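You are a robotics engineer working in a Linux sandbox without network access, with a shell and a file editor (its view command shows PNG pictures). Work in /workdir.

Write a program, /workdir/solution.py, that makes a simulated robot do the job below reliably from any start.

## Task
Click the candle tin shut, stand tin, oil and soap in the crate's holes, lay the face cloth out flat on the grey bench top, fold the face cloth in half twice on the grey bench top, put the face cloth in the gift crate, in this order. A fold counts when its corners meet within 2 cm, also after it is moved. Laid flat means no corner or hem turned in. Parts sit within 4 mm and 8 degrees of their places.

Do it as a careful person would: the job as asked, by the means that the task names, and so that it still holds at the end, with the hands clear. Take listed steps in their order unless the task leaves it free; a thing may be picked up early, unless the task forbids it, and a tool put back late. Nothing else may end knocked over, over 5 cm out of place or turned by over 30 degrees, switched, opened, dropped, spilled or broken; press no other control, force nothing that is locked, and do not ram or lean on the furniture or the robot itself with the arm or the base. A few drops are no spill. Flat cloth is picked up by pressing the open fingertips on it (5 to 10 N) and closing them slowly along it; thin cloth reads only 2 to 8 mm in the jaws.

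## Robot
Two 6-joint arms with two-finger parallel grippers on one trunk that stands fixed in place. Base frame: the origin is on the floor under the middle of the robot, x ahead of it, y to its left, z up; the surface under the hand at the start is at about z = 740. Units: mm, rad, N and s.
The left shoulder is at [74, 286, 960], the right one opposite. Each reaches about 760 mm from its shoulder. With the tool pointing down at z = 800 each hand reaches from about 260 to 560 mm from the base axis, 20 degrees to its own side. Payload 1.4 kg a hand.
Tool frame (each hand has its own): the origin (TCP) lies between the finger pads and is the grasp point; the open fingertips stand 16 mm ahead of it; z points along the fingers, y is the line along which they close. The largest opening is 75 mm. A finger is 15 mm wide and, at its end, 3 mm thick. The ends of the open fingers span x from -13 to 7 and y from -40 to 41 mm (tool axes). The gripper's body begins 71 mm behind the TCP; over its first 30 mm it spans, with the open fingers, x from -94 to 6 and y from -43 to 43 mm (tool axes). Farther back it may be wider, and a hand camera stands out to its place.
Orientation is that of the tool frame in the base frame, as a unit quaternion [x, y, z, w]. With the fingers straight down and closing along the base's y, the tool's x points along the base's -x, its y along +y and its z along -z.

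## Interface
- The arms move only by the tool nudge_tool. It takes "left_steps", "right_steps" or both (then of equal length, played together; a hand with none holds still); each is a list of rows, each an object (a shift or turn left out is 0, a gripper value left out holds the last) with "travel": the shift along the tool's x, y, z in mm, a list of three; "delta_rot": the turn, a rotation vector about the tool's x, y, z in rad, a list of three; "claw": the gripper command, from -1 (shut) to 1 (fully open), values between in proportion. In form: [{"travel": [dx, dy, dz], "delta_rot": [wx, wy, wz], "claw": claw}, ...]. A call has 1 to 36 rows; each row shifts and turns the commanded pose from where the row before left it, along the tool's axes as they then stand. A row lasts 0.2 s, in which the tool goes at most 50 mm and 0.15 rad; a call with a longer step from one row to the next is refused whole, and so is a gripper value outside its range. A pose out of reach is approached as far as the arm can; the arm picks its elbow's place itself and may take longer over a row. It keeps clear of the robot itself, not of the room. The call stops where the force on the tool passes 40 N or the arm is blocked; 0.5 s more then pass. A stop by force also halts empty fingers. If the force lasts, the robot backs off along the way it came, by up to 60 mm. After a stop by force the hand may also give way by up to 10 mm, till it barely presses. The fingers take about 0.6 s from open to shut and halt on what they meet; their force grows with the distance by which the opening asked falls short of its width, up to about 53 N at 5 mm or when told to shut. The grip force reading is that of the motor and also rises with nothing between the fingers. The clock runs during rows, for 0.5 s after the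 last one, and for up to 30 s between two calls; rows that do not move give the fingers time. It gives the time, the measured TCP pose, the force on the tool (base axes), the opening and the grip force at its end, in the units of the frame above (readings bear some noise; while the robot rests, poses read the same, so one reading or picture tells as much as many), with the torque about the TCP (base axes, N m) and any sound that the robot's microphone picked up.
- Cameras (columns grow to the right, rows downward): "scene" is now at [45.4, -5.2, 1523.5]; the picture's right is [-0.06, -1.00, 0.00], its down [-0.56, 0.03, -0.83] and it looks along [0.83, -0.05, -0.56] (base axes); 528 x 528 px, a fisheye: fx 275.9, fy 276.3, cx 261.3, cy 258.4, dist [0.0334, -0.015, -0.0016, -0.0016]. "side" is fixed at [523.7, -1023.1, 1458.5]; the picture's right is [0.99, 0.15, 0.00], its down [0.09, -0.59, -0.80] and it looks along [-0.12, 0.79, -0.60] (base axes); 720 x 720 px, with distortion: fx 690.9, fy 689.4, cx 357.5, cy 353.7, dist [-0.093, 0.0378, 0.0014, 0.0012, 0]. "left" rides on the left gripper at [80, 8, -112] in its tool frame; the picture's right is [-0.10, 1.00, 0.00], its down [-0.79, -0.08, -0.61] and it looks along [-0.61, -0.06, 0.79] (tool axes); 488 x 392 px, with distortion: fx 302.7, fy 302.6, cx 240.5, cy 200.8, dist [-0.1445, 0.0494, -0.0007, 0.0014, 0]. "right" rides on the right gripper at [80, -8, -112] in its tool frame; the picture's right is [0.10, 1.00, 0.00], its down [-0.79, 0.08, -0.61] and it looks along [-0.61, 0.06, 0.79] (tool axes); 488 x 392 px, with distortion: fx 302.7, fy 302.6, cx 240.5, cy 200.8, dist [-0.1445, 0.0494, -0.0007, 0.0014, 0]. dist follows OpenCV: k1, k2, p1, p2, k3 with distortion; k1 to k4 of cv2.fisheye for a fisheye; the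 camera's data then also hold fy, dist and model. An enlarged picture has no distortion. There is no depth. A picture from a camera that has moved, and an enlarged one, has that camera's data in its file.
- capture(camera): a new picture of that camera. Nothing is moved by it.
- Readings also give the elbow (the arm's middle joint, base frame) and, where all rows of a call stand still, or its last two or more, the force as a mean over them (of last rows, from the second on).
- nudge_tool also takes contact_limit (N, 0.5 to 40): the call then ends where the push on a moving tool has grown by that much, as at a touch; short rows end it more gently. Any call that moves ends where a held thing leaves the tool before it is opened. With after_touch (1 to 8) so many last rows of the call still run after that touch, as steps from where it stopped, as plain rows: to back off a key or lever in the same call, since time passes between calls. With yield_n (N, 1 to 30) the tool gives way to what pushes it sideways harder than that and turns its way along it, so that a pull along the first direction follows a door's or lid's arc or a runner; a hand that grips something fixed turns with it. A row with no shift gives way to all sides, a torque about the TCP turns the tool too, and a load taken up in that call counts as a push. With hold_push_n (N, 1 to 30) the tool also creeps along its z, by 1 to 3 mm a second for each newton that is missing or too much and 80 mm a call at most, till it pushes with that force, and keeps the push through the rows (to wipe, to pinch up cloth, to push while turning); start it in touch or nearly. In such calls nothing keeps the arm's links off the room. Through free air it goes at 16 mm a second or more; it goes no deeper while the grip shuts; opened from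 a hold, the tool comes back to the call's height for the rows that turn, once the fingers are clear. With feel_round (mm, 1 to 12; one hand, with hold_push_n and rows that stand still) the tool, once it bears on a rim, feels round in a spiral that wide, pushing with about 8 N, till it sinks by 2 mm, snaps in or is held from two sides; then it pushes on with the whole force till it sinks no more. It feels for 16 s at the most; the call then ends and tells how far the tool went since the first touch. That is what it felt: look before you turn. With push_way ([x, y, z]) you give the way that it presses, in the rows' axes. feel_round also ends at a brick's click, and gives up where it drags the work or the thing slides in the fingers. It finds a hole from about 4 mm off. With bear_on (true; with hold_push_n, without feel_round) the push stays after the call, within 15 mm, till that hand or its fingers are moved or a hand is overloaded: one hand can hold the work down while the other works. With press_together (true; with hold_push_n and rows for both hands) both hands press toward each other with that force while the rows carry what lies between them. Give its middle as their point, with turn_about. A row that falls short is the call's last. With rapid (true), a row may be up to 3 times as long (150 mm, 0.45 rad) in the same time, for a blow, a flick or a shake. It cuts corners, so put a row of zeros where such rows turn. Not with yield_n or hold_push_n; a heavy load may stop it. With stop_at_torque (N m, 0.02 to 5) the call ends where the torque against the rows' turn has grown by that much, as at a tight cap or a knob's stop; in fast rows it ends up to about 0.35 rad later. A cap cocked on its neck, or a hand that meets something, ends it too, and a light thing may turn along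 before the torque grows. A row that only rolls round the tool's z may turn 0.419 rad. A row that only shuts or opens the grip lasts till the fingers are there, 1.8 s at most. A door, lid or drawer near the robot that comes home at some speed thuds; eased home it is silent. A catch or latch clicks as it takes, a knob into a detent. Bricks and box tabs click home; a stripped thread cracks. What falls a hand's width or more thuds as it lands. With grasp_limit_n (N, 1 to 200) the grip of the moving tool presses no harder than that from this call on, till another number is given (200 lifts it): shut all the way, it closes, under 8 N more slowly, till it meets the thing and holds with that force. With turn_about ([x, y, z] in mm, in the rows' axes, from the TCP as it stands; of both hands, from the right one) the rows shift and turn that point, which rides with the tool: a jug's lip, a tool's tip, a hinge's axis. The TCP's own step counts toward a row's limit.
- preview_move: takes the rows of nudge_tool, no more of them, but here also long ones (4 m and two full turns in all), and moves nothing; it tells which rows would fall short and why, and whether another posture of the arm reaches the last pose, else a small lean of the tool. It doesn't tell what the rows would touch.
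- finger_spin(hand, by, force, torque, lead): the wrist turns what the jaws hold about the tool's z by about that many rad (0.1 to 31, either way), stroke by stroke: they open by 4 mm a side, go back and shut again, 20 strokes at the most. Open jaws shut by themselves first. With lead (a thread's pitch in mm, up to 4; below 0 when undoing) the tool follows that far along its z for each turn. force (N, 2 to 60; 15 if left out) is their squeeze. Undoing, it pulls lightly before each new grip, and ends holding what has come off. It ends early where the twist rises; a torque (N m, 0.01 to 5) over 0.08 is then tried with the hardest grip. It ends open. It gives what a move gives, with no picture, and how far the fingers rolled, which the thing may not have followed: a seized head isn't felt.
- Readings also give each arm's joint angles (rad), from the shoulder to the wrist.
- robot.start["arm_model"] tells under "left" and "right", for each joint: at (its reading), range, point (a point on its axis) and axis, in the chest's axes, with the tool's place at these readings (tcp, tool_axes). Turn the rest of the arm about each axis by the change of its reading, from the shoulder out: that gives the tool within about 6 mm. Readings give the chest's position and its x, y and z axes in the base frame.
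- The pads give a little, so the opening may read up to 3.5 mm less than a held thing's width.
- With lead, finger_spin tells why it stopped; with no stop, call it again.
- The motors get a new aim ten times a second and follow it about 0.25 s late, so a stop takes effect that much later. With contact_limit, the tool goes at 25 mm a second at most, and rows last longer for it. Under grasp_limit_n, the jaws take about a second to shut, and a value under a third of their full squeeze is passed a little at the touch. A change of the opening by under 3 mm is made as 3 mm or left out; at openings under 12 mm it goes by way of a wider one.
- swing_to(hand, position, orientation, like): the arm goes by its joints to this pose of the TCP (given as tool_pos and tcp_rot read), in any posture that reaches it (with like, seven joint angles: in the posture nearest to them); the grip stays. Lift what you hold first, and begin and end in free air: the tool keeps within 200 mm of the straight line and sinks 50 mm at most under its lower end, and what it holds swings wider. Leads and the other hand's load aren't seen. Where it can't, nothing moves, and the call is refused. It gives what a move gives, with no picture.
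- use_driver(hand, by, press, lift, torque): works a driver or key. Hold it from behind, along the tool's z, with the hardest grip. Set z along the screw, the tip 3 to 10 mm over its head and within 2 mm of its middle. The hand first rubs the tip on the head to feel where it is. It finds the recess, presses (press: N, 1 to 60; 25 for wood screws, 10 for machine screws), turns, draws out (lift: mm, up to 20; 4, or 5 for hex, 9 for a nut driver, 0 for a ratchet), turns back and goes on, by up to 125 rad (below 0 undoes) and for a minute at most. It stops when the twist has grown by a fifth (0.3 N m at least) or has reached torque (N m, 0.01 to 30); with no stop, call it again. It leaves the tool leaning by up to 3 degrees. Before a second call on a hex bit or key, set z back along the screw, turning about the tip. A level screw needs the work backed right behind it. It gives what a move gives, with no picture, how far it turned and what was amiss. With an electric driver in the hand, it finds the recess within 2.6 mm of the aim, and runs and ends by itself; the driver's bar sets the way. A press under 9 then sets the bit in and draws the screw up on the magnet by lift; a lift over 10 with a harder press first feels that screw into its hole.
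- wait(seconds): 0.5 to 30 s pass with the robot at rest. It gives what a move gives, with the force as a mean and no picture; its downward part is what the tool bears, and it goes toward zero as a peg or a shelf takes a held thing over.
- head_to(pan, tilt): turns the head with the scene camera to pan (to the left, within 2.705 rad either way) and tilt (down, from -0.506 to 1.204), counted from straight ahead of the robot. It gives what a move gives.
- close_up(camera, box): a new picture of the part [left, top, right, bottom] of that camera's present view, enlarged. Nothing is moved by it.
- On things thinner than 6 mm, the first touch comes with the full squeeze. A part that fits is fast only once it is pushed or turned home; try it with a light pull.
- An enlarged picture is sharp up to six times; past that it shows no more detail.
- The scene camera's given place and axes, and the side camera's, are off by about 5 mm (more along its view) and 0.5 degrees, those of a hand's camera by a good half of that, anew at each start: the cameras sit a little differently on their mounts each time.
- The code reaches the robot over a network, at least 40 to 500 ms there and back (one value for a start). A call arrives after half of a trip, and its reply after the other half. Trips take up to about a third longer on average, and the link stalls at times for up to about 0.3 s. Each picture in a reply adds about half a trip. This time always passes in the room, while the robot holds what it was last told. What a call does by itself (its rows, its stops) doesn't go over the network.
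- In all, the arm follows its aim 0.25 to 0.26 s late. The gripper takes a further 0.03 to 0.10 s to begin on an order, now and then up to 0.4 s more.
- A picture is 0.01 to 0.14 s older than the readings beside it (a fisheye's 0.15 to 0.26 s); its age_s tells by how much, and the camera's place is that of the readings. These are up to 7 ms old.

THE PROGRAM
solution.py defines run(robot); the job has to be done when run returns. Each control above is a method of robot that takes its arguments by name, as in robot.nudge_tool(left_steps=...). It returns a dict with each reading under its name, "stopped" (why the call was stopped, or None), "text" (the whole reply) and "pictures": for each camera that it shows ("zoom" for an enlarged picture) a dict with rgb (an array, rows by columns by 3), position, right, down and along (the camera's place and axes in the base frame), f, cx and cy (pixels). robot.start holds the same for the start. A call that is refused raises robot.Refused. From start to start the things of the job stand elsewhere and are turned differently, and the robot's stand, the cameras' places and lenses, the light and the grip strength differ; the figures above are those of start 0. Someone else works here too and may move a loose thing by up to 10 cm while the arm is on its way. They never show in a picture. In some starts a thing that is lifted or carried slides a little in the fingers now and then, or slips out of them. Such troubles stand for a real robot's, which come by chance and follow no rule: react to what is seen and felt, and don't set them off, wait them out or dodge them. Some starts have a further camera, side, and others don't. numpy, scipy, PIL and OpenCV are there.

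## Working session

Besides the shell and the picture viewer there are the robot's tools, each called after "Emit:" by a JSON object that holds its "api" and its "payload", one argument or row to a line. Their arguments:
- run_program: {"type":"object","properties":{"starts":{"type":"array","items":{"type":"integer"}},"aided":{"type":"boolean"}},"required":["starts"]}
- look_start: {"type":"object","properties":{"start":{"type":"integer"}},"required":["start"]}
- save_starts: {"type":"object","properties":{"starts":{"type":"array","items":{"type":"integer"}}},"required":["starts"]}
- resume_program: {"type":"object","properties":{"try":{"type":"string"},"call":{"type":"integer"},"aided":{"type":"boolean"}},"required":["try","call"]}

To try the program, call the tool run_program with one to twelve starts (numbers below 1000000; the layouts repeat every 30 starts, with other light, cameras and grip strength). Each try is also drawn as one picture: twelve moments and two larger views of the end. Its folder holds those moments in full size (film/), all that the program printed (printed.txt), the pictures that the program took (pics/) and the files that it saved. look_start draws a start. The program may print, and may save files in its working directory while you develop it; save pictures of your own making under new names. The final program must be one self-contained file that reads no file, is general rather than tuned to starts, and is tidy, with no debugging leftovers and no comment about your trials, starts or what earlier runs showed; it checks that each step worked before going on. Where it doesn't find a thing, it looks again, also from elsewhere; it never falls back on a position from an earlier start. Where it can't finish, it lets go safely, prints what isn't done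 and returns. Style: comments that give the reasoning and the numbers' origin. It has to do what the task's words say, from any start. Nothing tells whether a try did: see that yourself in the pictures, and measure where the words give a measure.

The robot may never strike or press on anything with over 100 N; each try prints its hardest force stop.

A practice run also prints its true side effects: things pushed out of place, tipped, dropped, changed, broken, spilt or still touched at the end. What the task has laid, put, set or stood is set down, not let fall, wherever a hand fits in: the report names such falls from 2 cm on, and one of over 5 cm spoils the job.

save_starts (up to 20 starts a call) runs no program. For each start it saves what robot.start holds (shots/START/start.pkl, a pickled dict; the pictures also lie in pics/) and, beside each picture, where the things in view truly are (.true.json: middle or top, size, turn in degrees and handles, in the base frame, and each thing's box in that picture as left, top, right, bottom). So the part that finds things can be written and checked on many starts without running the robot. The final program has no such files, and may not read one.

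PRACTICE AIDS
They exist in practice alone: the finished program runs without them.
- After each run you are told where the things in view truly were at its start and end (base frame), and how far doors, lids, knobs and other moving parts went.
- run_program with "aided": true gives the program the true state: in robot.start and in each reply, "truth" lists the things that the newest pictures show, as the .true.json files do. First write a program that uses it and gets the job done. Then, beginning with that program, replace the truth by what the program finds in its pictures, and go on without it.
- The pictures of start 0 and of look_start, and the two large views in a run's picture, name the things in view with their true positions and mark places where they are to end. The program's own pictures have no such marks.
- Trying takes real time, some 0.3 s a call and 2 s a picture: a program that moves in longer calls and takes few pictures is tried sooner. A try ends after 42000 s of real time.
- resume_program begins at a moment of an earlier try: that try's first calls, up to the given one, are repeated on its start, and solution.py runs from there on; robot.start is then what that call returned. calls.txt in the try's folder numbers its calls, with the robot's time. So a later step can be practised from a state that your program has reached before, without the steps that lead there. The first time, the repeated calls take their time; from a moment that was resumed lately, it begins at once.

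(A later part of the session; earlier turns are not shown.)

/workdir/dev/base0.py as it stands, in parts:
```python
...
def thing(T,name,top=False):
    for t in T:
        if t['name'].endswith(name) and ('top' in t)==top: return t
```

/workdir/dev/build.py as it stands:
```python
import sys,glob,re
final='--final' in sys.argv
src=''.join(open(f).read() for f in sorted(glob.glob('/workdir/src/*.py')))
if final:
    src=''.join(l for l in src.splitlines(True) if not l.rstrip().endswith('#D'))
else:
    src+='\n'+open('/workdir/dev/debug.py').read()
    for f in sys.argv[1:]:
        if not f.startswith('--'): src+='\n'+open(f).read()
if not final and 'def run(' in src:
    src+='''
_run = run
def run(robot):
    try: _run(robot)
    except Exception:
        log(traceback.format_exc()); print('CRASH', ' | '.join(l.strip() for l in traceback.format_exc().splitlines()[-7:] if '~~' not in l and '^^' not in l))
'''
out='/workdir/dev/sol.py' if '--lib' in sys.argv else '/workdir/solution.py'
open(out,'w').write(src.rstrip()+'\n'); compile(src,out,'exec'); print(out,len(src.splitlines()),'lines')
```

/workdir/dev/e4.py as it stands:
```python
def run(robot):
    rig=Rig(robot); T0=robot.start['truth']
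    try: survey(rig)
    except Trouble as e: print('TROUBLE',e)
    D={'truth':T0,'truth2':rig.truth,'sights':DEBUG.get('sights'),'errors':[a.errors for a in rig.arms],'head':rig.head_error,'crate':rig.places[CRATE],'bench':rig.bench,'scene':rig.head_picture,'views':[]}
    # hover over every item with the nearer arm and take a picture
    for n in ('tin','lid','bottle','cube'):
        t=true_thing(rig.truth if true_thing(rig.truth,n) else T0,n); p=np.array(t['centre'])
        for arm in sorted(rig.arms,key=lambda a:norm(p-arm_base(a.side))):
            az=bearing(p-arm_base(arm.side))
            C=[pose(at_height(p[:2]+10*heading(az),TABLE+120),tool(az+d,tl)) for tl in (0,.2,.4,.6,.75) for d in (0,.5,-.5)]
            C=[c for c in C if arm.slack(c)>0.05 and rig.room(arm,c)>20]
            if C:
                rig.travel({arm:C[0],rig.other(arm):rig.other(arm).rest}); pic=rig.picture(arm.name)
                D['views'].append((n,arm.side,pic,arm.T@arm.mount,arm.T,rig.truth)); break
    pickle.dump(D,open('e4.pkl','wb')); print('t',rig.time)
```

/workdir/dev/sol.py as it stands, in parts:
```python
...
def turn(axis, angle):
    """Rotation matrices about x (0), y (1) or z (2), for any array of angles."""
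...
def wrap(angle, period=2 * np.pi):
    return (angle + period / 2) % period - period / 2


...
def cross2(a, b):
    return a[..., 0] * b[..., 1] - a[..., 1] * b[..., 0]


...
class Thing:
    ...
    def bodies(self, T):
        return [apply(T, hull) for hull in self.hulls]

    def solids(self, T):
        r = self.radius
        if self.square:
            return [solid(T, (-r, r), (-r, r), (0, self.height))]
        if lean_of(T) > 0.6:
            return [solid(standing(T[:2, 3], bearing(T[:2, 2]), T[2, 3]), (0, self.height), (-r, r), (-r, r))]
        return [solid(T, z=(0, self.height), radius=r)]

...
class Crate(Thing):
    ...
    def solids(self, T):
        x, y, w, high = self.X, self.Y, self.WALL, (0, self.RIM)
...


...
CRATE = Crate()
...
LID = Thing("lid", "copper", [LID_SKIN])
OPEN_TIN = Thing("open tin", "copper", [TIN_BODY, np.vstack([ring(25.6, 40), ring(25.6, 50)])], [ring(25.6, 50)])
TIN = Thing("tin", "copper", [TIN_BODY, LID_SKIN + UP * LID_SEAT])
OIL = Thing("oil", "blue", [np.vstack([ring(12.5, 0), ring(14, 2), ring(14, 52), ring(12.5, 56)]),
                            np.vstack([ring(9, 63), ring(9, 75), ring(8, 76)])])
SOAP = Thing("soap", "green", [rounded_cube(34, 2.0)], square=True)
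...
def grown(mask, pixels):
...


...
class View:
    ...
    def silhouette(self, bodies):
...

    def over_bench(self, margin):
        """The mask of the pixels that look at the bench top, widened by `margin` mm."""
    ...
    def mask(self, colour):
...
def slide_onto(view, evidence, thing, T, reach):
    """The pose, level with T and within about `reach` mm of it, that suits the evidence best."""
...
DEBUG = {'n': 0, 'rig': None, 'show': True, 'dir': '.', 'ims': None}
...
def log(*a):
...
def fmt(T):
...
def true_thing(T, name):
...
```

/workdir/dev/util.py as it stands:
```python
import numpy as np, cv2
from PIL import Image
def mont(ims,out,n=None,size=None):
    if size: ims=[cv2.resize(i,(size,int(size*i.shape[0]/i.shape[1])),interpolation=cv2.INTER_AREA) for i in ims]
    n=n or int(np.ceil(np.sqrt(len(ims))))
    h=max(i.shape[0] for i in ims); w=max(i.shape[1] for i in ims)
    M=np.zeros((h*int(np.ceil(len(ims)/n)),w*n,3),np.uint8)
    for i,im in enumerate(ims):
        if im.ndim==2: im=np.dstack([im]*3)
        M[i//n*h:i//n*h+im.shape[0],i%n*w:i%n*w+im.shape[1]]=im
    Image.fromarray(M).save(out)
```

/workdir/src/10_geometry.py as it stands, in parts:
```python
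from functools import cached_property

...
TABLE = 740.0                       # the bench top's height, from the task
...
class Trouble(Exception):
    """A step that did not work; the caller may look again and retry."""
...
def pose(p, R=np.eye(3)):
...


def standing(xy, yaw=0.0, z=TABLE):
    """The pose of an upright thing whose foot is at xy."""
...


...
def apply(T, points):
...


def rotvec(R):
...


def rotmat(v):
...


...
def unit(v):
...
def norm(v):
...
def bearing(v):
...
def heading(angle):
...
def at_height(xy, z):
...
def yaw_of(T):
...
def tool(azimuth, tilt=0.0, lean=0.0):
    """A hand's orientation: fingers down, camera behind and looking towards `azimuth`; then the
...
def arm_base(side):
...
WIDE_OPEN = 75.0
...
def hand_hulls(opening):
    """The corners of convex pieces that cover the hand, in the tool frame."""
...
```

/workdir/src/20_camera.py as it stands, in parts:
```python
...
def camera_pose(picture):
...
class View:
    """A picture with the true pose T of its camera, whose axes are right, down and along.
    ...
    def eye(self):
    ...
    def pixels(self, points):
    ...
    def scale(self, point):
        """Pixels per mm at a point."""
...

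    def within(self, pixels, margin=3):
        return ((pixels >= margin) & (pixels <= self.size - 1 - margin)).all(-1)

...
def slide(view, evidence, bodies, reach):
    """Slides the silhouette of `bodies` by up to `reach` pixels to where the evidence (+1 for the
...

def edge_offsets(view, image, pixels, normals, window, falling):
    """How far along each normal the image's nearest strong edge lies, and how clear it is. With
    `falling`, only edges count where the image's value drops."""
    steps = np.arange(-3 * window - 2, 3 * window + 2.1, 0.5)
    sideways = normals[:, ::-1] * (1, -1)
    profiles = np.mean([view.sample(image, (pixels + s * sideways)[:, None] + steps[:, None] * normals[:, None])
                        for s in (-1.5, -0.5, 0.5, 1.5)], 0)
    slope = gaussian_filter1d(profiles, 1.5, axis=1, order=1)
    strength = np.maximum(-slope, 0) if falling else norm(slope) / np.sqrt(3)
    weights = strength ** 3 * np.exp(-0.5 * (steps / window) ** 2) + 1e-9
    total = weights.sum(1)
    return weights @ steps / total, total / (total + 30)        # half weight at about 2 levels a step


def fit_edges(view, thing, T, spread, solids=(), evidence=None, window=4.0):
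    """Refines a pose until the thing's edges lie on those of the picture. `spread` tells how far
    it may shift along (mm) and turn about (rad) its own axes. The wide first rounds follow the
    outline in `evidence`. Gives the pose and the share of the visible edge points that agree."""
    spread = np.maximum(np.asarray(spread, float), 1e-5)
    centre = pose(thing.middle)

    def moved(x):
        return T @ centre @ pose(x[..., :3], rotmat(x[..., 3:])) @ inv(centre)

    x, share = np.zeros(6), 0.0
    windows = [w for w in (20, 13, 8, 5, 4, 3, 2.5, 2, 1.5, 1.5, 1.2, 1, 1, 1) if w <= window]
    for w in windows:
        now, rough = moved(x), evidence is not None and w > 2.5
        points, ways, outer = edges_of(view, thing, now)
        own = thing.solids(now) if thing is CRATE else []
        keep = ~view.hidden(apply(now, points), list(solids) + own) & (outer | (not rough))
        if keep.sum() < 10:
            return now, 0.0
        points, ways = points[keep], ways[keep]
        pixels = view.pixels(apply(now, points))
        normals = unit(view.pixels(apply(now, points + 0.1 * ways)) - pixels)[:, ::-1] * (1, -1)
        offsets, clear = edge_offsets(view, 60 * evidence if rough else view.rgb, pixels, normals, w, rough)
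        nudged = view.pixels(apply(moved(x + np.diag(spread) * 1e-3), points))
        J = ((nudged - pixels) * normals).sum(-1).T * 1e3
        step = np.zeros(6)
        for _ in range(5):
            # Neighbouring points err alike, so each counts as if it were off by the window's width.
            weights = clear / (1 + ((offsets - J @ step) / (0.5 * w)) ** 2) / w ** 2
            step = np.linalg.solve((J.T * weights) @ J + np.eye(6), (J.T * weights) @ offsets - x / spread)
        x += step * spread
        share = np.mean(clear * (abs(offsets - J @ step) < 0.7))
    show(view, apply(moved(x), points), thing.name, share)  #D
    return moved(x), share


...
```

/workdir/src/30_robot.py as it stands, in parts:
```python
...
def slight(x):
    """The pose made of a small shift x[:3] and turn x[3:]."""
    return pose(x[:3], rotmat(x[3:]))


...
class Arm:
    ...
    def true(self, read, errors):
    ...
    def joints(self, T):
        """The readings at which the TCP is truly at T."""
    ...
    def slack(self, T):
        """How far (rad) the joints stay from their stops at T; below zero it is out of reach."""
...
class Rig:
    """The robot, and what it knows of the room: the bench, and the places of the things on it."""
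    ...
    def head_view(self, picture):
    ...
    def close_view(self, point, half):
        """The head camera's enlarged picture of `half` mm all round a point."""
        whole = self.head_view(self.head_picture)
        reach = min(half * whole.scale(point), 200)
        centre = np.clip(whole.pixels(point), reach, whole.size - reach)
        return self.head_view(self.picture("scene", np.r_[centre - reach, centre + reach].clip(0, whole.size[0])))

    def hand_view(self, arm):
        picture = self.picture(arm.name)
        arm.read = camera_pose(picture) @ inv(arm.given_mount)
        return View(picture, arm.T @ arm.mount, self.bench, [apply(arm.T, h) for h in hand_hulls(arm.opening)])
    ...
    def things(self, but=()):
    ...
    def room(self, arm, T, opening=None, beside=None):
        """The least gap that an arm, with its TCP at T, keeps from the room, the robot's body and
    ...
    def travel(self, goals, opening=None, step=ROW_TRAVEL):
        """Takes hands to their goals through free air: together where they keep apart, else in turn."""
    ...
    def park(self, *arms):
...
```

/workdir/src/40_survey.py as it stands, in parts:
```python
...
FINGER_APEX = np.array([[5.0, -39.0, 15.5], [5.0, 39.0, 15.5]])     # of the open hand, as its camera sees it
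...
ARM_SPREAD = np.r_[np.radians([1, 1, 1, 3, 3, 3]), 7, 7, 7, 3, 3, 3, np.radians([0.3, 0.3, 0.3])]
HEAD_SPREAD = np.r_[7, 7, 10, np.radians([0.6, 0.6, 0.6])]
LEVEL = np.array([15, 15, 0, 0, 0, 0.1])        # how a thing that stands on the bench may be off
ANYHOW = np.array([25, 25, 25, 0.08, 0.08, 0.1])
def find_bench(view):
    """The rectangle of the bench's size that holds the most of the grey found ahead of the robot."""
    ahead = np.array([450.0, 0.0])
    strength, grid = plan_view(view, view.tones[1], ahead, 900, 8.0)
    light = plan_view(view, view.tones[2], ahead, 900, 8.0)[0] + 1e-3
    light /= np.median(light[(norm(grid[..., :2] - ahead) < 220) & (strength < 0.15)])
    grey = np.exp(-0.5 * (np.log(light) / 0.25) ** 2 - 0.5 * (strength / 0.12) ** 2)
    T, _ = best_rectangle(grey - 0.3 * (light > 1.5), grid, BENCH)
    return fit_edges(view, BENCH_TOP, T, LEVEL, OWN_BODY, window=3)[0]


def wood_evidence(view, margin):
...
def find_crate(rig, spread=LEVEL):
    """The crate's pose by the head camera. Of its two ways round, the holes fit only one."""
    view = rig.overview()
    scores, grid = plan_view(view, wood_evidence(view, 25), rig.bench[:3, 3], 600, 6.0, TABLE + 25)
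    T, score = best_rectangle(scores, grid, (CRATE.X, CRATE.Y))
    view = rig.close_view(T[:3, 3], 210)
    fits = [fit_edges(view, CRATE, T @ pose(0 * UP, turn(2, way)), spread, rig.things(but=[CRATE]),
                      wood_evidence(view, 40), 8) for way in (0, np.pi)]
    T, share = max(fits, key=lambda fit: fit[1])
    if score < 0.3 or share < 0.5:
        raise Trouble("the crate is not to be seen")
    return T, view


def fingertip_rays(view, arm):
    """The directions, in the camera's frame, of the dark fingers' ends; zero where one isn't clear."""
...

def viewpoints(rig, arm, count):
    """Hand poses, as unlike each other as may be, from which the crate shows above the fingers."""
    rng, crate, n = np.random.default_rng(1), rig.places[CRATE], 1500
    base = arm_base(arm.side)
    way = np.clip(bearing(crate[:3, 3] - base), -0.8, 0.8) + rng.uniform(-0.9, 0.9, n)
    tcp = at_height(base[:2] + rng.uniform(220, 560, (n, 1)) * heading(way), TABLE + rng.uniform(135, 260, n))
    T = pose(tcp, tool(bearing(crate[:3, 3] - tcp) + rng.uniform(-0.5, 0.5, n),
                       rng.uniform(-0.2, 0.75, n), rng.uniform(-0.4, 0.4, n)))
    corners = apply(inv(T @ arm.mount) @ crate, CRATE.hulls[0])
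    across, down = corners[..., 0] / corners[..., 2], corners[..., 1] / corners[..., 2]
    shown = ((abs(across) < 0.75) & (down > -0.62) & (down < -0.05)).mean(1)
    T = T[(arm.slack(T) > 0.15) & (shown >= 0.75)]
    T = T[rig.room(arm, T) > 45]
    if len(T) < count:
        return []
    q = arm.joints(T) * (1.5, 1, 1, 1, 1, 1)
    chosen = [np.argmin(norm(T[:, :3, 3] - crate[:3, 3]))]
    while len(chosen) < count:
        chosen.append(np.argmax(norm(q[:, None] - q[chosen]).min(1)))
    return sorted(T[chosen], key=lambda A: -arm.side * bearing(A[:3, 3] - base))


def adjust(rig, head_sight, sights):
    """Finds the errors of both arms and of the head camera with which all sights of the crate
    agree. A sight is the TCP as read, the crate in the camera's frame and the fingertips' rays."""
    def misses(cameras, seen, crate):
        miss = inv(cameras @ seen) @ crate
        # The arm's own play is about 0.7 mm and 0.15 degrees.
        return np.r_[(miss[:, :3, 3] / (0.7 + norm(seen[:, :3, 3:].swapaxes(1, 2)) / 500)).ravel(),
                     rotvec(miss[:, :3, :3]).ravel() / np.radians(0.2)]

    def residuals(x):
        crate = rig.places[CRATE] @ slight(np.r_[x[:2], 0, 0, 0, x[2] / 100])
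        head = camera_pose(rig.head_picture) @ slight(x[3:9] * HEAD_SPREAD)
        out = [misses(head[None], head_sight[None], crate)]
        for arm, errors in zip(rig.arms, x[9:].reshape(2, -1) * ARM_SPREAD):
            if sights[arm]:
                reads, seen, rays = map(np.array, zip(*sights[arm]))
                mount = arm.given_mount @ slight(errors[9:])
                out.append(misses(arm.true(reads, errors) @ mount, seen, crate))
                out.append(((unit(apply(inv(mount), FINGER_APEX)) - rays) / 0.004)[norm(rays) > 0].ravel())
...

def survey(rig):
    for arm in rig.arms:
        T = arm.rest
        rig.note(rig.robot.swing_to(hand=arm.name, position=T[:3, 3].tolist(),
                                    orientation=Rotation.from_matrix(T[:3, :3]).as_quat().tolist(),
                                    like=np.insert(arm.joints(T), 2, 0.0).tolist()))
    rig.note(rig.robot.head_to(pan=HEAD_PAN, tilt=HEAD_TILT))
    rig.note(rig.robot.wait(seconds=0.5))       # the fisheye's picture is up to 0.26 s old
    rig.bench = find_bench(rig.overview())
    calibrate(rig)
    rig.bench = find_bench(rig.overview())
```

```bash
cd /workdir && cat runs/008_start0/log.txt runs/008_start8/log.txt; cat > dev/dm.py <<'E'
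# montage of debug pictures: dm.py run_dir [pattern] [first:last] [cols] [size]
import sys,glob; sys.path.insert(0,'/workdir/dev')
from util import *
a=sys.argv[1:]; pat=a[1] if len(a)>1 else ''
F=[f for d in a[0].split(',') for f in sorted(glob.glob(f'/workdir/runs/{d}/dbg/*.jpg')) if any(p in f.split('/')[-1] for p in pat.split(','))]
if len(a)>2: F=eval('F[%s]'%a[2]) if ':' in a[2] else [F[int(i)] for i in a[2].split(',')]
n=int(a[3]) if len(a)>3 else 4; size=int(a[4]) if len(a)>4 else 1560//n
print([f.split('/')[-1][:-4] for f in F])
mont([cv2.imread(f)[...,::-1] for f in F],'/workdir/dev/m1.png',n,size)
E
python3 dev/dm.py 008_start0 crate 2:14
```

```text
   7.6 adjust: cost 0.56 of 42
  15.2 sight left [288.1 261.5 989.6] [-69.7  42.3  20. ] crate [ 602.  -345.7  707. ] [6.5 3.5] 0.89 [0. 1.]
  15.2 adjust: cost 4.07 of 51
  18.5 sight left [459.6 156.6 984.7] [-91.5  37.4   0. ] crate [ 632.8 -351.4  745.3] [9.9 1.1] 0.73 [1. 0.]
  18.5 adjust: cost 41.54 of 60
  22.7 sight left [222.2 113.6 985.1] [-24.8  39.4 -21.6] crate [ 627.  -346.   739.7] [4.2 2. ] 0.80 [1. 1.]
  22.7 adjust: cost 87.02 of 72
  26.0 sight left [411.2 -96.3 919.3] [-41.8  39.  -13.5] crate [ 632.4 -358.2  741.2] [7.8 0.7] 0.68 [1. 0.]
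  26.0 adjust: cost 98.91 of 81
  29.4 sight left [ 271.9 -168.5  986.2] [-21.7  39.7   6.8] crate [ 641.1 -352.2  738.7] [7.6 1.5] 0.75 [1. 1.]
  29.4 adjust: cost 123.26 of 93
  33.1 sight left [100.4  69.6 981.7] [-24.6  40.2 -21.5] crate [ 628.6 -360.7  744. ] [4.3 2.2] 0.72 [1. 1.]
  33.1 adjust: cost 168.66 of 105
  42.7 sight right [ 189.1 -478.6  990.1] [ 28.5  40.6 -18. ] crate [ 635.1 -363.3  731.5] [6.1 0.6] 0.78 [1. 1.]
  42.7 adjust: cost 169.49 of 117
  46.3 sight right [ 468.7 -604.3  933.2] [ 61.5  39.9 -20.3] crate [ 625.9 -351.7  745.8] [6.6 0.9] 0.62 [1. 0.]
  46.3 adjust: cost 177.90 of 126
  49.6 sight right [ 519.9 -378.9  875.5] [39.7 41.3 -3.8] crate [ 628.2 -354.6  745. ] [6.8 0.7] 0.76 [1. 1.]
  49.6 adjust: cost 181.71 of 138
  53.2 sight right [ 364.6 -246.6  935.9] [-0.8 40.6 -9.9] crate [ 631.4 -356.5  740. ] [6.7 0.3] 0.75 [0. 1.]
  53.2 adjust: cost 183.62 of 147
  56.6 sight right [ 462.1 -221.4  962.2] [-36.4  33.  -18.8] crate [ 621.3 -355.8  740.5] [7.3 0.7] 0.74 [1. 0.]
  56.6 adjust: cost 194.05 of 156
  60.1 sight right [ 259.6 -122.8  952.8] [-45.8  38.3   0. ] crate [ 627.3 -360.4  740.5] [7.5 0.4] 0.73 [1. 1.]
  60.1 adjust: cost 206.77 of 168
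   6.1 adjust: cost 0.54 of 42
  12.2 sight left [311.8 378.3 953.9] [-65.5  37.8   1.1] crate [663.4 -49.9 714.4] [140.8   5.3] 0.70 [0. 1.]
  12.2 adjust: cost 6.66 of 51
  14.2 sight left [365.3 310.2 935.7] [-58.3  39.2  21.9] crate [676.  -43.  751.4] [141.    1.1] 0.79 [0. 1.]
  14.2 adjust: cost 14.79 of 60
  16.8 sight left [541.5  93.1 900.4] [-66.6  37.9  20.5] crate [660.5 -34.9 750.3] [140.7   0.9] 0.89 [1. 1.]
  16.8 adjust: cost 40.05 of 72
  19.9 sight left [269.6 163.7 983.3] [ -2.8  40.1 -20.9] crate [657.7 -47.1 749.6] [140.2   0.5] 0.76 [1. 1.]
  19.9 adjust: cost 59.69 of 84
  22.9 sight left [ 325.7 -126.5  964.1] [ 34.   42.  -16.1] crate [664.3 -36.9 728.2] [141.1   1.5] 0.71 [1. 1.]
  22.9 adjust: cost 82.22 of 96
  25.6 sight left [161.5  93.6 975.3] [  0.5  40.5 -22.3] crate [656.9 -47.9 746.5] [140.8   0.8] 0.71 [1. 1.]
  25.6 adjust: cost 98.50 of 108
  33.7 sight right [ 261.5 -396.8  989. ] [ 53.9  40.6 -18.4] crate [661.9 -28.4 735.5] [139.8   2.4] 0.85 [1. 1.]
  33.7 adjust: cost 100.03 of 120
  36.5 sight right [ 563.1 -343.4  968.9] [ 91.9  41.7 -17.6] crate [664.2 -37.4 745. ] [139.8   0.4] 0.79 [1. 1.]
  36.5 adjust: cost 103.85 of 132
  39.2 sight right [ 327.5 -257.   980.1] [41.5 39.8 -9.7] crate [671.7 -34.1 748.6] [139.8   0.9] 0.83 [1. 1.]
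  39.2 adjust: cost 107.86 of 144
  42.0 sight right [ 582.3 -118.7  904. ] [23.2 31.7  1.6] crate [661.8 -38.9 743.1] [140.4   0.2] 0.88 [1. 1.]
  42.0 adjust: cost 110.64 of 156
  45.5 sight right [175.9 -97.1 988.3] [-1.  41.6 20.5] crate [653.9 -39.9 747.3] [138.5   1.3] 0.61 [1. 1.]
  45.5 adjust: cost 147.35 of 168
  48.5 sight right [289.  201.8 965. ] [-10.9  39.7  14.1] crate [659.  -36.9 734.8] [140.4   1.8] 0.83 [1. 1.]
  48.5 adjust: cost 162.54 of 180
['004_crate', '005_crate', '006_crate', '007_crate', '008_crate', '009_crate', '010_crate', '011_crate', '012_crate', '013_crate', '014_crate', '015_crate']
```

View /workdir/dev/m1.png

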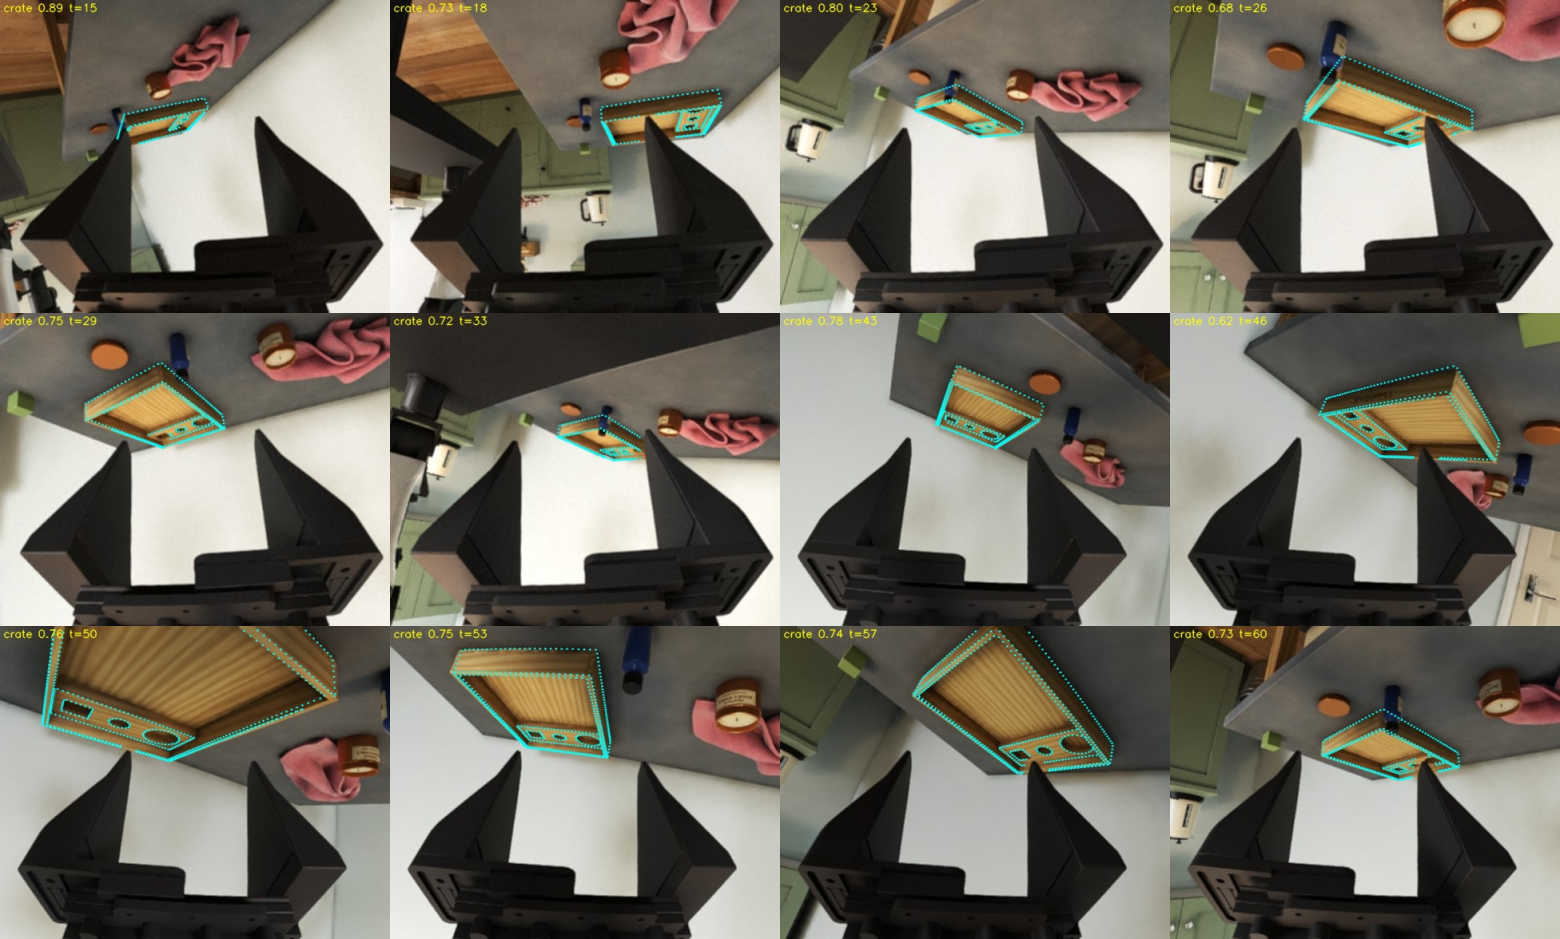

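```bash
cd /workdir && python3 - <<'E'
s=open('src/20_camera.py').read()
s=s.replace('''def edge_offsets(view, image, pixels, normals, window, falling):
    """How far along each normal the image's nearest strong edge lies, and how clear it is. With
    `falling`, only edges count where the image's value drops."""''','''def edge_offsets(view, evidence, pixels, normals, outer, window):
    """How far along each normal the nearest strong edge lies, and how clear it is: where the
    evidence drops, or, without it, where the picture changes. On an outline the change of colour
    counts for more than that of lightness, which shadows and the bench's edge have too."""
    image = view.rgb if evidence is None else 60 * evidence''')
s=s.replace('''    strength = np.maximum(-slope, 0) if falling else norm(slope) / np.sqrt(3)
''','''    if evidence is None:
        strength = norm(slope - 0.75 * outer[:, None, None] * slope.mean(-1, keepdims=True)) / np.sqrt(3)
    else:
        strength = np.maximum(-slope, 0)
''')
s=s.replace('''        points, ways = points[keep], ways[keep]
''','''        points, ways, outer = points[keep], ways[keep], outer[keep]
''')
s=s.replace("edge_offsets(view, 60 * evidence if rough else view.rgb, pixels, normals, w, rough)","edge_offsets(view, evidence if rough else None, pixels, normals, outer, w)")
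s=s.replace('''outline in `evidence`. Gives the pose and the share of the visible edge points that agree."""''','''outline in `evidence`."""''')
s=s.replace("return now, 0.0","return Fit(now, 0.0, np.diag(spread ** 2))")
s=s.replace('''            step = np.linalg.solve((J.T * weights) @ J + np.eye(6), (J.T * weights) @ offsets - x / spread)
''','''            doubt = inv((J.T * weights) @ J + np.eye(6))
            step = doubt @ ((J.T * weights) @ offsets - x / spread)
''')
s=s.replace("    return moved(x), share\n","    return Fit(moved(x), share, doubt * spread * spread[:, None])\n")
s=s.replace("    x, share = np.zeros(6), 0.0\n","    x = np.zeros(6)\n")
s=s.replace('''def fit_edges(''','''# A pose, the share of the visible edge points that agree with it, and its covariance.
Fit = namedtuple("Fit", "T share covariance")


def fit_edges(''')
open('src/20_camera.py','w').write(s)
s=open('src/10_geometry.py').read()
s=s.replace("from functools import","from collections import namedtuple\nfrom functools import")
open('src/10_geometry.py','w').write(s)
s=open('src/30_robot.py').read()
s=s.replace('''    return pose(x[:3], rotmat(x[3:]))
''','''    return pose(x[..., :3], rotmat(x[..., 3:]))


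def slightness(T):
    return np.concatenate([T[..., :3, 3], rotvec(T[..., :3, :3])], -1)
''')
s=s.replace('''        whole = self.head_view(self.head_picture)
        reach = min(half * whole.scale(point), 200)
        centre = np.clip(whole.pixels(point), reach, whole.size - reach)
        return self.head_view(self.picture("scene", np.r_[centre - reach, centre + reach].clip(0, whole.size[0])))

    def hand_view(self, arm):
        picture = self.picture(arm.name)
''','''        return self.head_view(self.picture("scene", self.head_view(self.head_picture).box(point, half)))

    def hand_view(self, arm, box=None):
        picture = self.picture(arm.name, box)
''')
open('src/30_robot.py','w').write(s)
s=open('src/20_camera.py').read()
s=s.replace('''    def within(self''','''    def box(self, point, half):
        """The part of the picture, of the picture's own shape, with `half` mm to both sides of a point."""
        reach = min(half * self.scale(point) / self.size[0], 0.49) * self.size
        centre = np.clip(self.pixels(point), reach + 1, self.size - reach - 1)
        return np.r_[centre - reach, centre + reach]

    def within(self''')
open('src/20_camera.py','w').write(s)

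s=open('src/40_survey.py').read()
s=s.replace('''    T, share = max(fits, key=lambda fit: fit[1])
    if score < 0.3 or share < 0.5:
        raise Trouble("the crate is not to be seen")
    return T, view
''','''    fit = max(fits, key=lambda fit: fit.share)
    if score < 0.3 or fit.share < 0.5:
        raise Trouble("the crate is not to be seen")
    return fit, view
''')
a=s.index('def viewpoints'); b=s.index('def survey')
s=s[:a]+'''def viewpoints(rig, arm, count):
    """Hand poses, as unlike each other as may be, from which the crate shows above the fingers."""
    rng, crate, n = np.random.default_rng(1), rig.places[CRATE], 6000
    base = arm_base(arm.side)
    way = np.clip(bearing(crate[:3, 3] - base), -0.9, 0.9) + rng.uniform(-0.9, 0.9, n)
    tcp = at_height(base[:2] + rng.uniform(220, 600, (n, 1)) * heading(way), TABLE + rng.uniform(135, 380, n))
    T = pose(tcp, tool(bearing(crate[:3, 3] - tcp) + rng.uniform(-0.6, 0.6, n),
                       rng.uniform(-0.2, 0.8, n), rng.uniform(-0.4, 0.4, n)))
    corners = apply(inv(T @ arm.mount) @ crate, CRATE.hulls[0])
    across, down = corners[..., 0] / corners[..., 2], corners[..., 1] / corners[..., 2]
    shown = ((abs(across) < 0.75) & (down > -0.62) & (down < -0.12)).mean(1)
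    T = T[(arm.slack(T) > 0.15) & (shown >= 0.75)]
    T = T[rig.room(arm, T) > 45]
    # Seen from low down, the crate's edges run together: keep the steeper half of the views.
    steep = unit((T @ arm.mount)[:, :3, 3] - crate[:3, 3])[:, 2]
    T = T[np.argsort(-steep)[:len(T) // 2]]
    if len(T) < count:
        return []
    q, chosen = arm.joints(T) * (1.5, 1, 1, 1, 1, 1), [0]
    while len(chosen) < count:
        chosen.append(np.argmax(norm(q[:, None] - q[chosen]).min(1)))
    return sorted(T[chosen], key=lambda A: -arm.side * bearing(A[:3, 3] - base))


def sight_of(view, fit, play):
    """The crate's middle in the camera's frame, and the matrix that weighs a miss of it. To the
    fit's doubt (widened, as its points err alike) comes the play of the camera's own pose."""
    seen = inv(view.T) @ fit.T @ pose(CRATE.middle)
    shakes = slightness(inv(seen) @ slight(np.diag(play)) @ seen)
    return seen, np.linalg.cholesky(inv(20 * fit.covariance + shakes.T @ shakes)).T


def adjust(rig, head_sight, sights):
    """Finds the errors of both arms and of the head camera with which all sights of the crate
    agree. A hand's sight also holds the TCP as read and the fingertips' rays."""
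    def misses(camera, seen, weight, crate):
        return (weight @ slightness(inv(camera @ seen) @ crate @ pose(CRATE.middle))[..., None]).ravel()

    def residuals(x):
        crate = rig.places[CRATE] @ slight(np.r_[x[:2], 0, 0, 0, x[2] / 100])
        out = [misses(camera_pose(rig.head_picture) @ slight(x[3:9] * HEAD_SPREAD), *head_sight, crate)]
        for arm, errors in zip(rig.arms, x[9:].reshape(2, -1) * ARM_SPREAD):
            if sights[arm]:
                reads, rays, seen, weights = map(np.array, zip(*sights[arm]))
                mount = arm.given_mount @ slight(errors[9:])
                out.append(misses(arm.true(reads, errors) @ mount, seen, weights, crate))
                out.append(((unit(apply(inv(mount), FINGER_APEX)) - rays) / 0.004)[norm(rays) > 0].ravel())
        out = np.concatenate(out)
        return np.r_[out / (1 + (out / 4) ** 2) ** 0.25, x[3:]]       # a false sight counts for less

    x = np.r_[0, 0, 0, rig.head_error / HEAD_SPREAD, np.ravel([arm.errors / ARM_SPREAD for arm in rig.arms])]
    result = least_squares(residuals, x, method="lm", ftol=1e-5)
    x = result.x
    log("adjust: cost", result.cost, "of", len(result.fun))  #D
    DEBUG["fun"] = result.fun  #D
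    rig.places[CRATE] = rig.places[CRATE] @ slight(np.r_[x[:2], 0, 0, 0, x[2] / 100])
    rig.head_error = x[3:9] * HEAD_SPREAD
    for arm, errors in zip(rig.arms, x[9:].reshape(2, -1) * ARM_SPREAD):
        arm.errors = errors
    return 2 * result.cost / len(result.fun)


def turned_onto_crate(view, T, reach):
    """The crate's pose as an uncalibrated camera sees it. Most of what is off is the wrist's
    angle, so the shift in the picture is put down to a turn about the camera."""
    middle = apply(T, CRATE.middle)
    shift, _ = slide(view, wood_evidence(view, 80), CRATE.bodies(T), reach)
    swing = rotmat(np.cross(unit(middle - view.eye), view.rays(view.pixels(middle) + shift)))
    return pose(view.eye + swing @ (T[:3, 3] - view.eye), swing @ T[:3, :3])


def calibrate(rig):
    """The hands are truly some mm and degrees from where they read, so each looks at the crate
    from several poses, as the head camera does, and the errors are worked out from that."""
    fit, view = find_crate(rig, ANYHOW)
    head_sight, sights = sight_of(view, fit, ARM_PLAY / 5), {arm: [] for arm in rig.arms}
    rig.places[CRATE] = standing(fit.T[:2, 3], yaw_of(fit.T))
    misfit = adjust(rig, head_sight, sights)
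    for arm in rig.arms:
        for goal in viewpoints(rig, arm, 5):
            rig.travel({arm: goal}, WIDE_OPEN)
            view = rig.hand_view(arm)
            rays = fingertip_rays(view, arm)
            T = turned_onto_crate(view, rig.places[CRATE], 25 if sights[arm] else 70)
            view = rig.hand_view(arm, view.box(apply(T, CRATE.middle), 210))
            fit = fit_edges(view, CRATE, T, ANYHOW, rig.things(but=[CRATE]), wood_evidence(view, 80), 13)
            log("sight", arm.name, fmt(arm.T), "crate", fmt(fit.T), fit.share, norm(rays))  #D
            if fit.share > 0.55:
                sights[arm].append((arm.read, rays) + sight_of(view, fit, ARM_PLAY))
                misfit = adjust(rig, head_sight, sights)
        rig.park(arm)
    DEBUG["sights"] = (head_sight, [sights[a] for a in rig.arms], rig.head_picture, [a.given_mount for a in rig.arms])  #D
    if misfit > 3 or min(map(len, sights.values())) < 3:
        raise Trouble("the hands' sights of the crate do not agree")


'''+s[b:]
s=s.replace('''LEVEL = np''','''ARM_PLAY = np.r_[0.7, 0.7, 0.7, np.radians([0.12, 0.12, 0.12])]     # what no constant error explains
LEVEL = np''')
s=s.replace("OWN_BODY, window=3)[0]","OWN_BODY, window=3).T")
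open('src/40_survey.py','w').write(s)
E
python3 dev/build.py dev/e4.py; cat > /tmp/v5.py <<'E'
import sys; sys.path.insert(0,'dev')
import subprocess; subprocess.run(['python3','dev/build.py','--lib'])
exec(open('dev/sol.py').read())
from util import *
class R: pass
out=[]
for s in range(40):
    r=R(); r.start=pickle.load(open(f'shots/{s}/start.pkl','rb')); rig=Rig(r)
    for arm in rig.arms:
        pic=r.start['pictures'][arm.name]; v=View(pic,arm.T@arm.mount)
        rays=fingertip_rays(v,arm); pred=unit(apply(inv(arm.mount),FINGER_APEX))
        out.append(np.where(norm(rays)[:,None]>0,(rays-pred)*300,np.nan)[:,:2].ravel())
out=np.array(out).reshape(40,8); print(np.isnan(out).mean(0),np.nanmean(out,0),np.nanstd(out,0)); print(arm.given_mount)
E
python3 /tmp/v5.py; python3 dev/build.py dev/e4.py
```

```text
/workdir/solution.py 1078 lines
/workdir/dev/sol.py 1055 lines
[0.  0.  0.1 0.1 0.3 0.3 0.2 0.2] [-0.4 -0.4 -0.9 -2.2 -0.6 -0.9  0.4 -1.2] [3.7 3.2 5.4 3.4 4.9 3.9 5.9 3.6]
[[   0.1   -0.8   -0.6   80. ]
 [   1.     0.1    0.1   -8.3]
 [  -0.    -0.6    0.8 -111.3]
 [   0.     0.     0.     1. ]]
/workdir/solution.py 1078 lines
```

Emit:
{"api": "run_program", "payload": {
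  "starts": [0,8,9,19],
  "aided": true
}}

```text
start 0: the program ran to its end; ended at 80 s after 48 calls; force stops 0; side effects: none; picture: runs/009_start0/film.png
truly, at the start (base frame, mm): gift crate middle [620.0, -352.0, 760.0], turned 7.0 degrees; copper candle tin middle [496.0, -80.0, 765.0], turned -51.0 degrees; bath oil bottle middle [429.0, -222.0, 778.0], turned 119.0 degrees; soap cube middle [397.0, -542.0, 757.0], turned -177.0 degrees; copper tin lid middle [398.0, -325.0, 746.0], turned -107.0 degrees; face cloth middle [575.0, 29.0, 762.0], its own corners [[608.0, 85.0, 743.0], [513.0, 42.0, 743.0], [528.0, -123.0, 743.0], [637.0, 88.0, 743.0]], 32% lying open; grey bench top top [573.0, -50.0, 740.0], turned -90.0 degrees; gift crate top [583.0, -357.0, 745.0], turned 7.0 degrees
truly, at the end (base frame, mm): gift crate middle [620.0, -352.0, 760.0], turned 7.0 degrees; copper candle tin middle [496.0, -80.0, 765.0], turned -51.0 degrees; bath oil bottle middle [429.0, -222.0, 778.0], turned 119.0 degrees; soap cube middle [397.0, -542.0, 757.0], turned -177.0 degrees; copper tin lid middle [398.0, -325.0, 746.0], turned -107.0 degrees; face cloth middle [575.0, 29.0, 762.0], its own corners [[608.0, 85.0, 743.0], [513.0, 42.0, 743.0], [528.0, -123.0, 743.0], [637.0, 88.0, 743.0]], 32% lying open; grey bench top top [573.0, -50.0, 740.0], turned -90.0 degrees; gift crate top [583.0, -357.0, 745.0], turned 7.0 degrees
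t 79.7

start 8: the program ran to its end; ended at 58 s after 48 calls; force stops 0; side effects: none; picture: runs/009_start8/film.png
truly, at the start (base frame, mm): gift crate middle [655.0, -33.0, 760.0], turned 141.0 degrees; copper candle tin middle [333.0, -15.0, 765.0], turned -1.0 degrees; bath oil bottle middle [423.0, -125.0, 778.0], turned -127.0 degrees; soap cube middle [601.0, -264.0, 757.0], turned 125.0 degrees; copper tin lid middle [521.0, -214.0, 746.0], turned -118.0 degrees; face cloth middle [403.0, 182.0, 763.0], its own corners [[356.0, 235.0, 745.0], [377.0, 128.0, 743.0], [536.0, 99.0, 743.0], [363.0, 262.0, 743.0]], 31% lying open; grey bench top top [441.0, 158.0, 740.0], turned -45.0 degrees; gift crate top [684.0, -57.0, 745.0], turned 141.0 degrees
truly, at the end (base frame, mm): gift crate middle [655.0, -33.0, 760.0], turned 141.0 degrees; copper candle tin middle [333.0, -15.0, 765.0], turned -1.0 degrees; bath oil bottle middle [423.0, -125.0, 778.0], turned -127.0 degrees; soap cube middle [601.0, -264.0, 757.0], turned 125.0 degrees; copper tin lid middle [521.0, -214.0, 746.0], turned -118.0 degrees; face cloth middle [403.0, 182.0, 763.0], its own corners [[356.0, 235.0, 745.0], [377.0, 128.0, 743.0], [536.0, 99.0, 743.0], [363.0, 262.0, 743.0]], 31% lying open; grey bench top top [441.0, 158.0, 740.0], turned -45.0 degrees; gift crate top [684.0, -57.0, 745.0], turned 141.0 degrees
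t 58.2

start 9: the program ran to its end; ended at 64 s after 48 calls; force stops 0; side effects: none; picture: runs/009_start9/film.png
truly, at the start (base frame, mm): gift crate middle [667.0, -478.0, 760.0], turned 14.0 degrees; copper candle tin middle [499.0, -182.0, 765.0], turned 173.0 degrees; bath oil bottle middle [448.0, -291.0, 778.0], turned 99.0 degrees; soap cube middle [396.0, -606.0, 757.0], turned 128.0 degrees; copper tin lid middle [452.0, -394.0, 746.0], turned -86.0 degrees; face cloth middle [468.0, -96.0, 767.0], its own corners [[525.0, -53.0, 743.0], [424.0, -73.0, 743.0], [396.0, -228.0, 743.0], [542.0, -61.0, 743.0]], 25% lying open; grey bench top top [573.0, -150.0, 740.0], turned -90.0 degrees; gift crate top [630.0, -487.0, 745.0], turned 14.0 degrees
truly, at the end (base frame, mm): gift crate middle [667.0, -478.0, 760.0], turned 14.0 degrees; copper candle tin middle [499.0, -182.0, 765.0], turned 173.0 degrees; bath oil bottle middle [448.0, -291.0, 778.0], turned 99.0 degrees; soap cube middle [396.0, -606.0, 757.0], turned 128.0 degrees; copper tin lid middle [452.0, -394.0, 746.0], turned -86.0 degrees; face cloth middle [468.0, -96.0, 767.0], its own corners [[525.0, -53.0, 743.0], [424.0, -73.0, 743.0], [396.0, -228.0, 743.0], [542.0, -61.0, 743.0]], 25% lying open; grey bench top top [573.0, -150.0, 740.0], turned -90.0 degrees; gift crate top [630.0, -487.0, 745.0], turned 14.0 degrees
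t 63.4

start 19: the program ran to its end; ended at 55 s after 46 calls; force stops 0; side effects: none; picture: runs/009_start19/film.png
truly, at the start (base frame, mm): gift crate middle [550.0, 306.0, 760.0], turned -58.0 degrees; copper candle tin middle [436.0, 107.0, 765.0], turned 51.0 degrees; bath oil bottle middle [603.0, 27.0, 778.0], turned 21.0 degrees; soap cube middle [677.0, 76.0, 757.0], turned -157.0 degrees; copper tin lid middle [297.0, 261.0, 746.0], turned -59.0 degrees; face cloth middle [358.0, 343.0, 769.0], its own corners [[316.0, 403.0, 743.0], [331.0, 306.0, 743.0], [468.0, 240.0, 746.0], [380.0, 445.0, 743.0]], 24% lying open; grey bench top top [405.0, 405.0, 740.0], turned -45.0 degrees; gift crate top [530.0, 338.0, 745.0], turned -58.0 degrees
truly, at the end (base frame, mm): gift crate middle [550.0, 306.0, 760.0], turned -58.0 degrees; copper candle tin middle [436.0, 107.0, 765.0], turned 51.0 degrees; bath oil bottle middle [603.0, 27.0, 778.0], turned 21.0 degrees; soap cube middle [677.0, 76.0, 757.0], turned -157.0 degrees; copper tin lid middle [297.0, 261.0, 746.0], turned -59.0 degrees; face cloth middle [358.0, 343.0, 769.0], its own corners [[316.0, 403.0, 743.0], [331.0, 306.0, 743.0], [468.0, 240.0, 746.0], [380.0, 445.0, 743.0]], 24% lying open; gift crate top [530.0, 338.0, 745.0], turned -58.0 degrees
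t 55.3
```

```bash
cd /workdir && for s in 0 8 9 19; do grep adjust runs/009_start$s/log.txt | tr '\n' ' ' | sed 's/ *[0-9.]* adjust: cost//g; s/ of [0-9]*/ /g'; grep sight runs/009_start$s/log.txt | awk '{printf "%s ",$(NF-2)}'; echo; done; cat >> src/40_survey.py <<'E'


# ------------------------------------------------- finding the small things

def evidence_for(rig, view, thing):
    """+1 where a pixel has the thing's colour, -1 on the bare bench, 0 where it tells nothing."""
    found = view.mask(thing.colour)
    if thing.colour == "copper":        # the crate's wood and the floor are of much the same colour
        crate = grown(view.silhouette(CRATE.bodies(rig.places[CRATE])), 2)
        found = np.where(crate, view.mask("dark copper"), found & view.over_bench(0))
    if thing in (OPEN_TIN, TIN, OIL):   # wax and labels
        found = found | (view.mask("cream") & grown(found, 12 * view.scale(rig.places[CRATE][:3, 3]))
                         & view.over_bench(0))
    return 1.0 * (found & view.over_bench(60)) - view.mask("grey")
E
cat > /tmp/v6.py <<'E'
import sys; sys.path.insert(0,'dev')
import subprocess; subprocess.run(['python3','dev/build.py','--lib'])
exec(open('dev/sol.py').read())
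from util import *
DEBUG['ims']=ims=[]
class R: pass
TH={'tin':OPEN_TIN,'lid':LID,'bottle':OIL,'cube':SOAP}
for s in (0,8,9,19):
    D=pickle.load(open(f'runs/009_start{s}/e4.pkl','rb')); rig=R(); rig.places={CRATE:D['crate']}
    print(s,'err',[np.r_[np.degrees(e[:6]),e[6:12],np.degrees(e[12:])] for e in D['errors']][0],'\n     ',[np.r_[np.degrees(e[:6]),e[6:12],np.degrees(e[12:])] for e in D['errors']][1],'head',np.r_[D['head'][:3],np.degrees(D['head'][3:])])
    tc=true_thing(D['truth'],'crate'); A=[tc['centre'][:2]]; B=[D['crate'][:2,3]]; names=['crate']; out=[]
    sv=View(D['scene'],camera_pose(D['scene'])@slight(D['head']),D['bench'])
    for n,side,pic,cam,T,tr in D['views']:
        th=TH[n]; t=true_thing(tr,n) or true_thing(D['truth'],n)
        v=View(pic,cam,D['bench'],[apply(T,h) for h in hand_hulls(75)]); ev=evidence_for(rig,v,th)
        T0,sc=slide_onto(v,ev,th,standing(t['centre'],np.radians(t['yaw'])),40)
        f=fit_edges(v,th,T0,LEVEL*[1,1,1,1,1,th.square],CRATE.solids(D['crate']),ev,5)
        DEBUG['show']=False
        g=fit_edges(v,th,f.T,[15,15,15,0,0,.1*th.square],CRATE.solids(D['crate']),ev,2)
        ev=evidence_for(rig,sv,th); T1,sc1=slide_onto(sv,ev,th,standing(t['centre'],np.radians(t['yaw'])),40); h=fit_edges(sv,th,T1,LEVEL*[1,1,1,1,1,th.square],CRATE.solids(D['crate']),ev,2)
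        DEBUG['show']=True
        A.append(t['centre'][:2]); B.append(f.T[:2,3]); out.append((n,side,'%.2f %.2f'%(sc,f.share),'slide-fit',T0[:2,3]-f.T[:2,3],'free z',g.T[:3,3]-f.T[:3,3],'scene-hand',h.T[:2,3]-f.T[:2,3],'%.2f'%sc1))
    A=np.array(A);B=np.array(B); a=A-A.mean(0); b=B-B.mean(0); ang=np.arctan2(cross2(a,b).sum(),(a*b).sum()); res=b-a@turn(2,ang)[:2,:2].T
    print('   gauge',B.mean(0)-A.mean(0),'%.2f'%np.degrees(ang),'crate',res[0],'%.1f'%np.degrees(wrap(yaw_of(D['crate'])-ang-np.radians(tc['yaw']))))
    for r,o in zip(res[1:],out): print('    ',r,*o)
mont(ims,'dev/m1.png',4,390)
E
python3 /tmp/v6.py
```

```text
 0.48  2.38  7.18  9.37  10.63  12.29  12.70  13.16  15.61  16.60  19.25  0.81 0.86 0.82 0.86 0.83 0.85 0.91 0.90 0.89 0.86 
 0.42  1.85  4.21  6.32  8.39  12.23  13.52  14.49  17.27  18.34  21.37  0.85 0.92 0.82 0.81 0.78 0.86 0.86 0.92 0.81 0.86 
 0.55  2.09  3.79  5.43  6.02  7.44  11.82  13.38  14.87  17.46  18.28  0.84 0.82 0.82 0.86 0.82 0.89 0.91 0.86 0.88 0.85 
 0.24  2.49  4.07  7.69  13.07  16.26  17.95  20.21  22.14  24.98  27.44  0.79 0.86 0.95 0.86 0.75 0.69 0.75 0.80 0.75 0.70 
/workdir/dev/sol.py 1069 linesbash:  2558 Killed                     python3 /tmp/v6.py
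```

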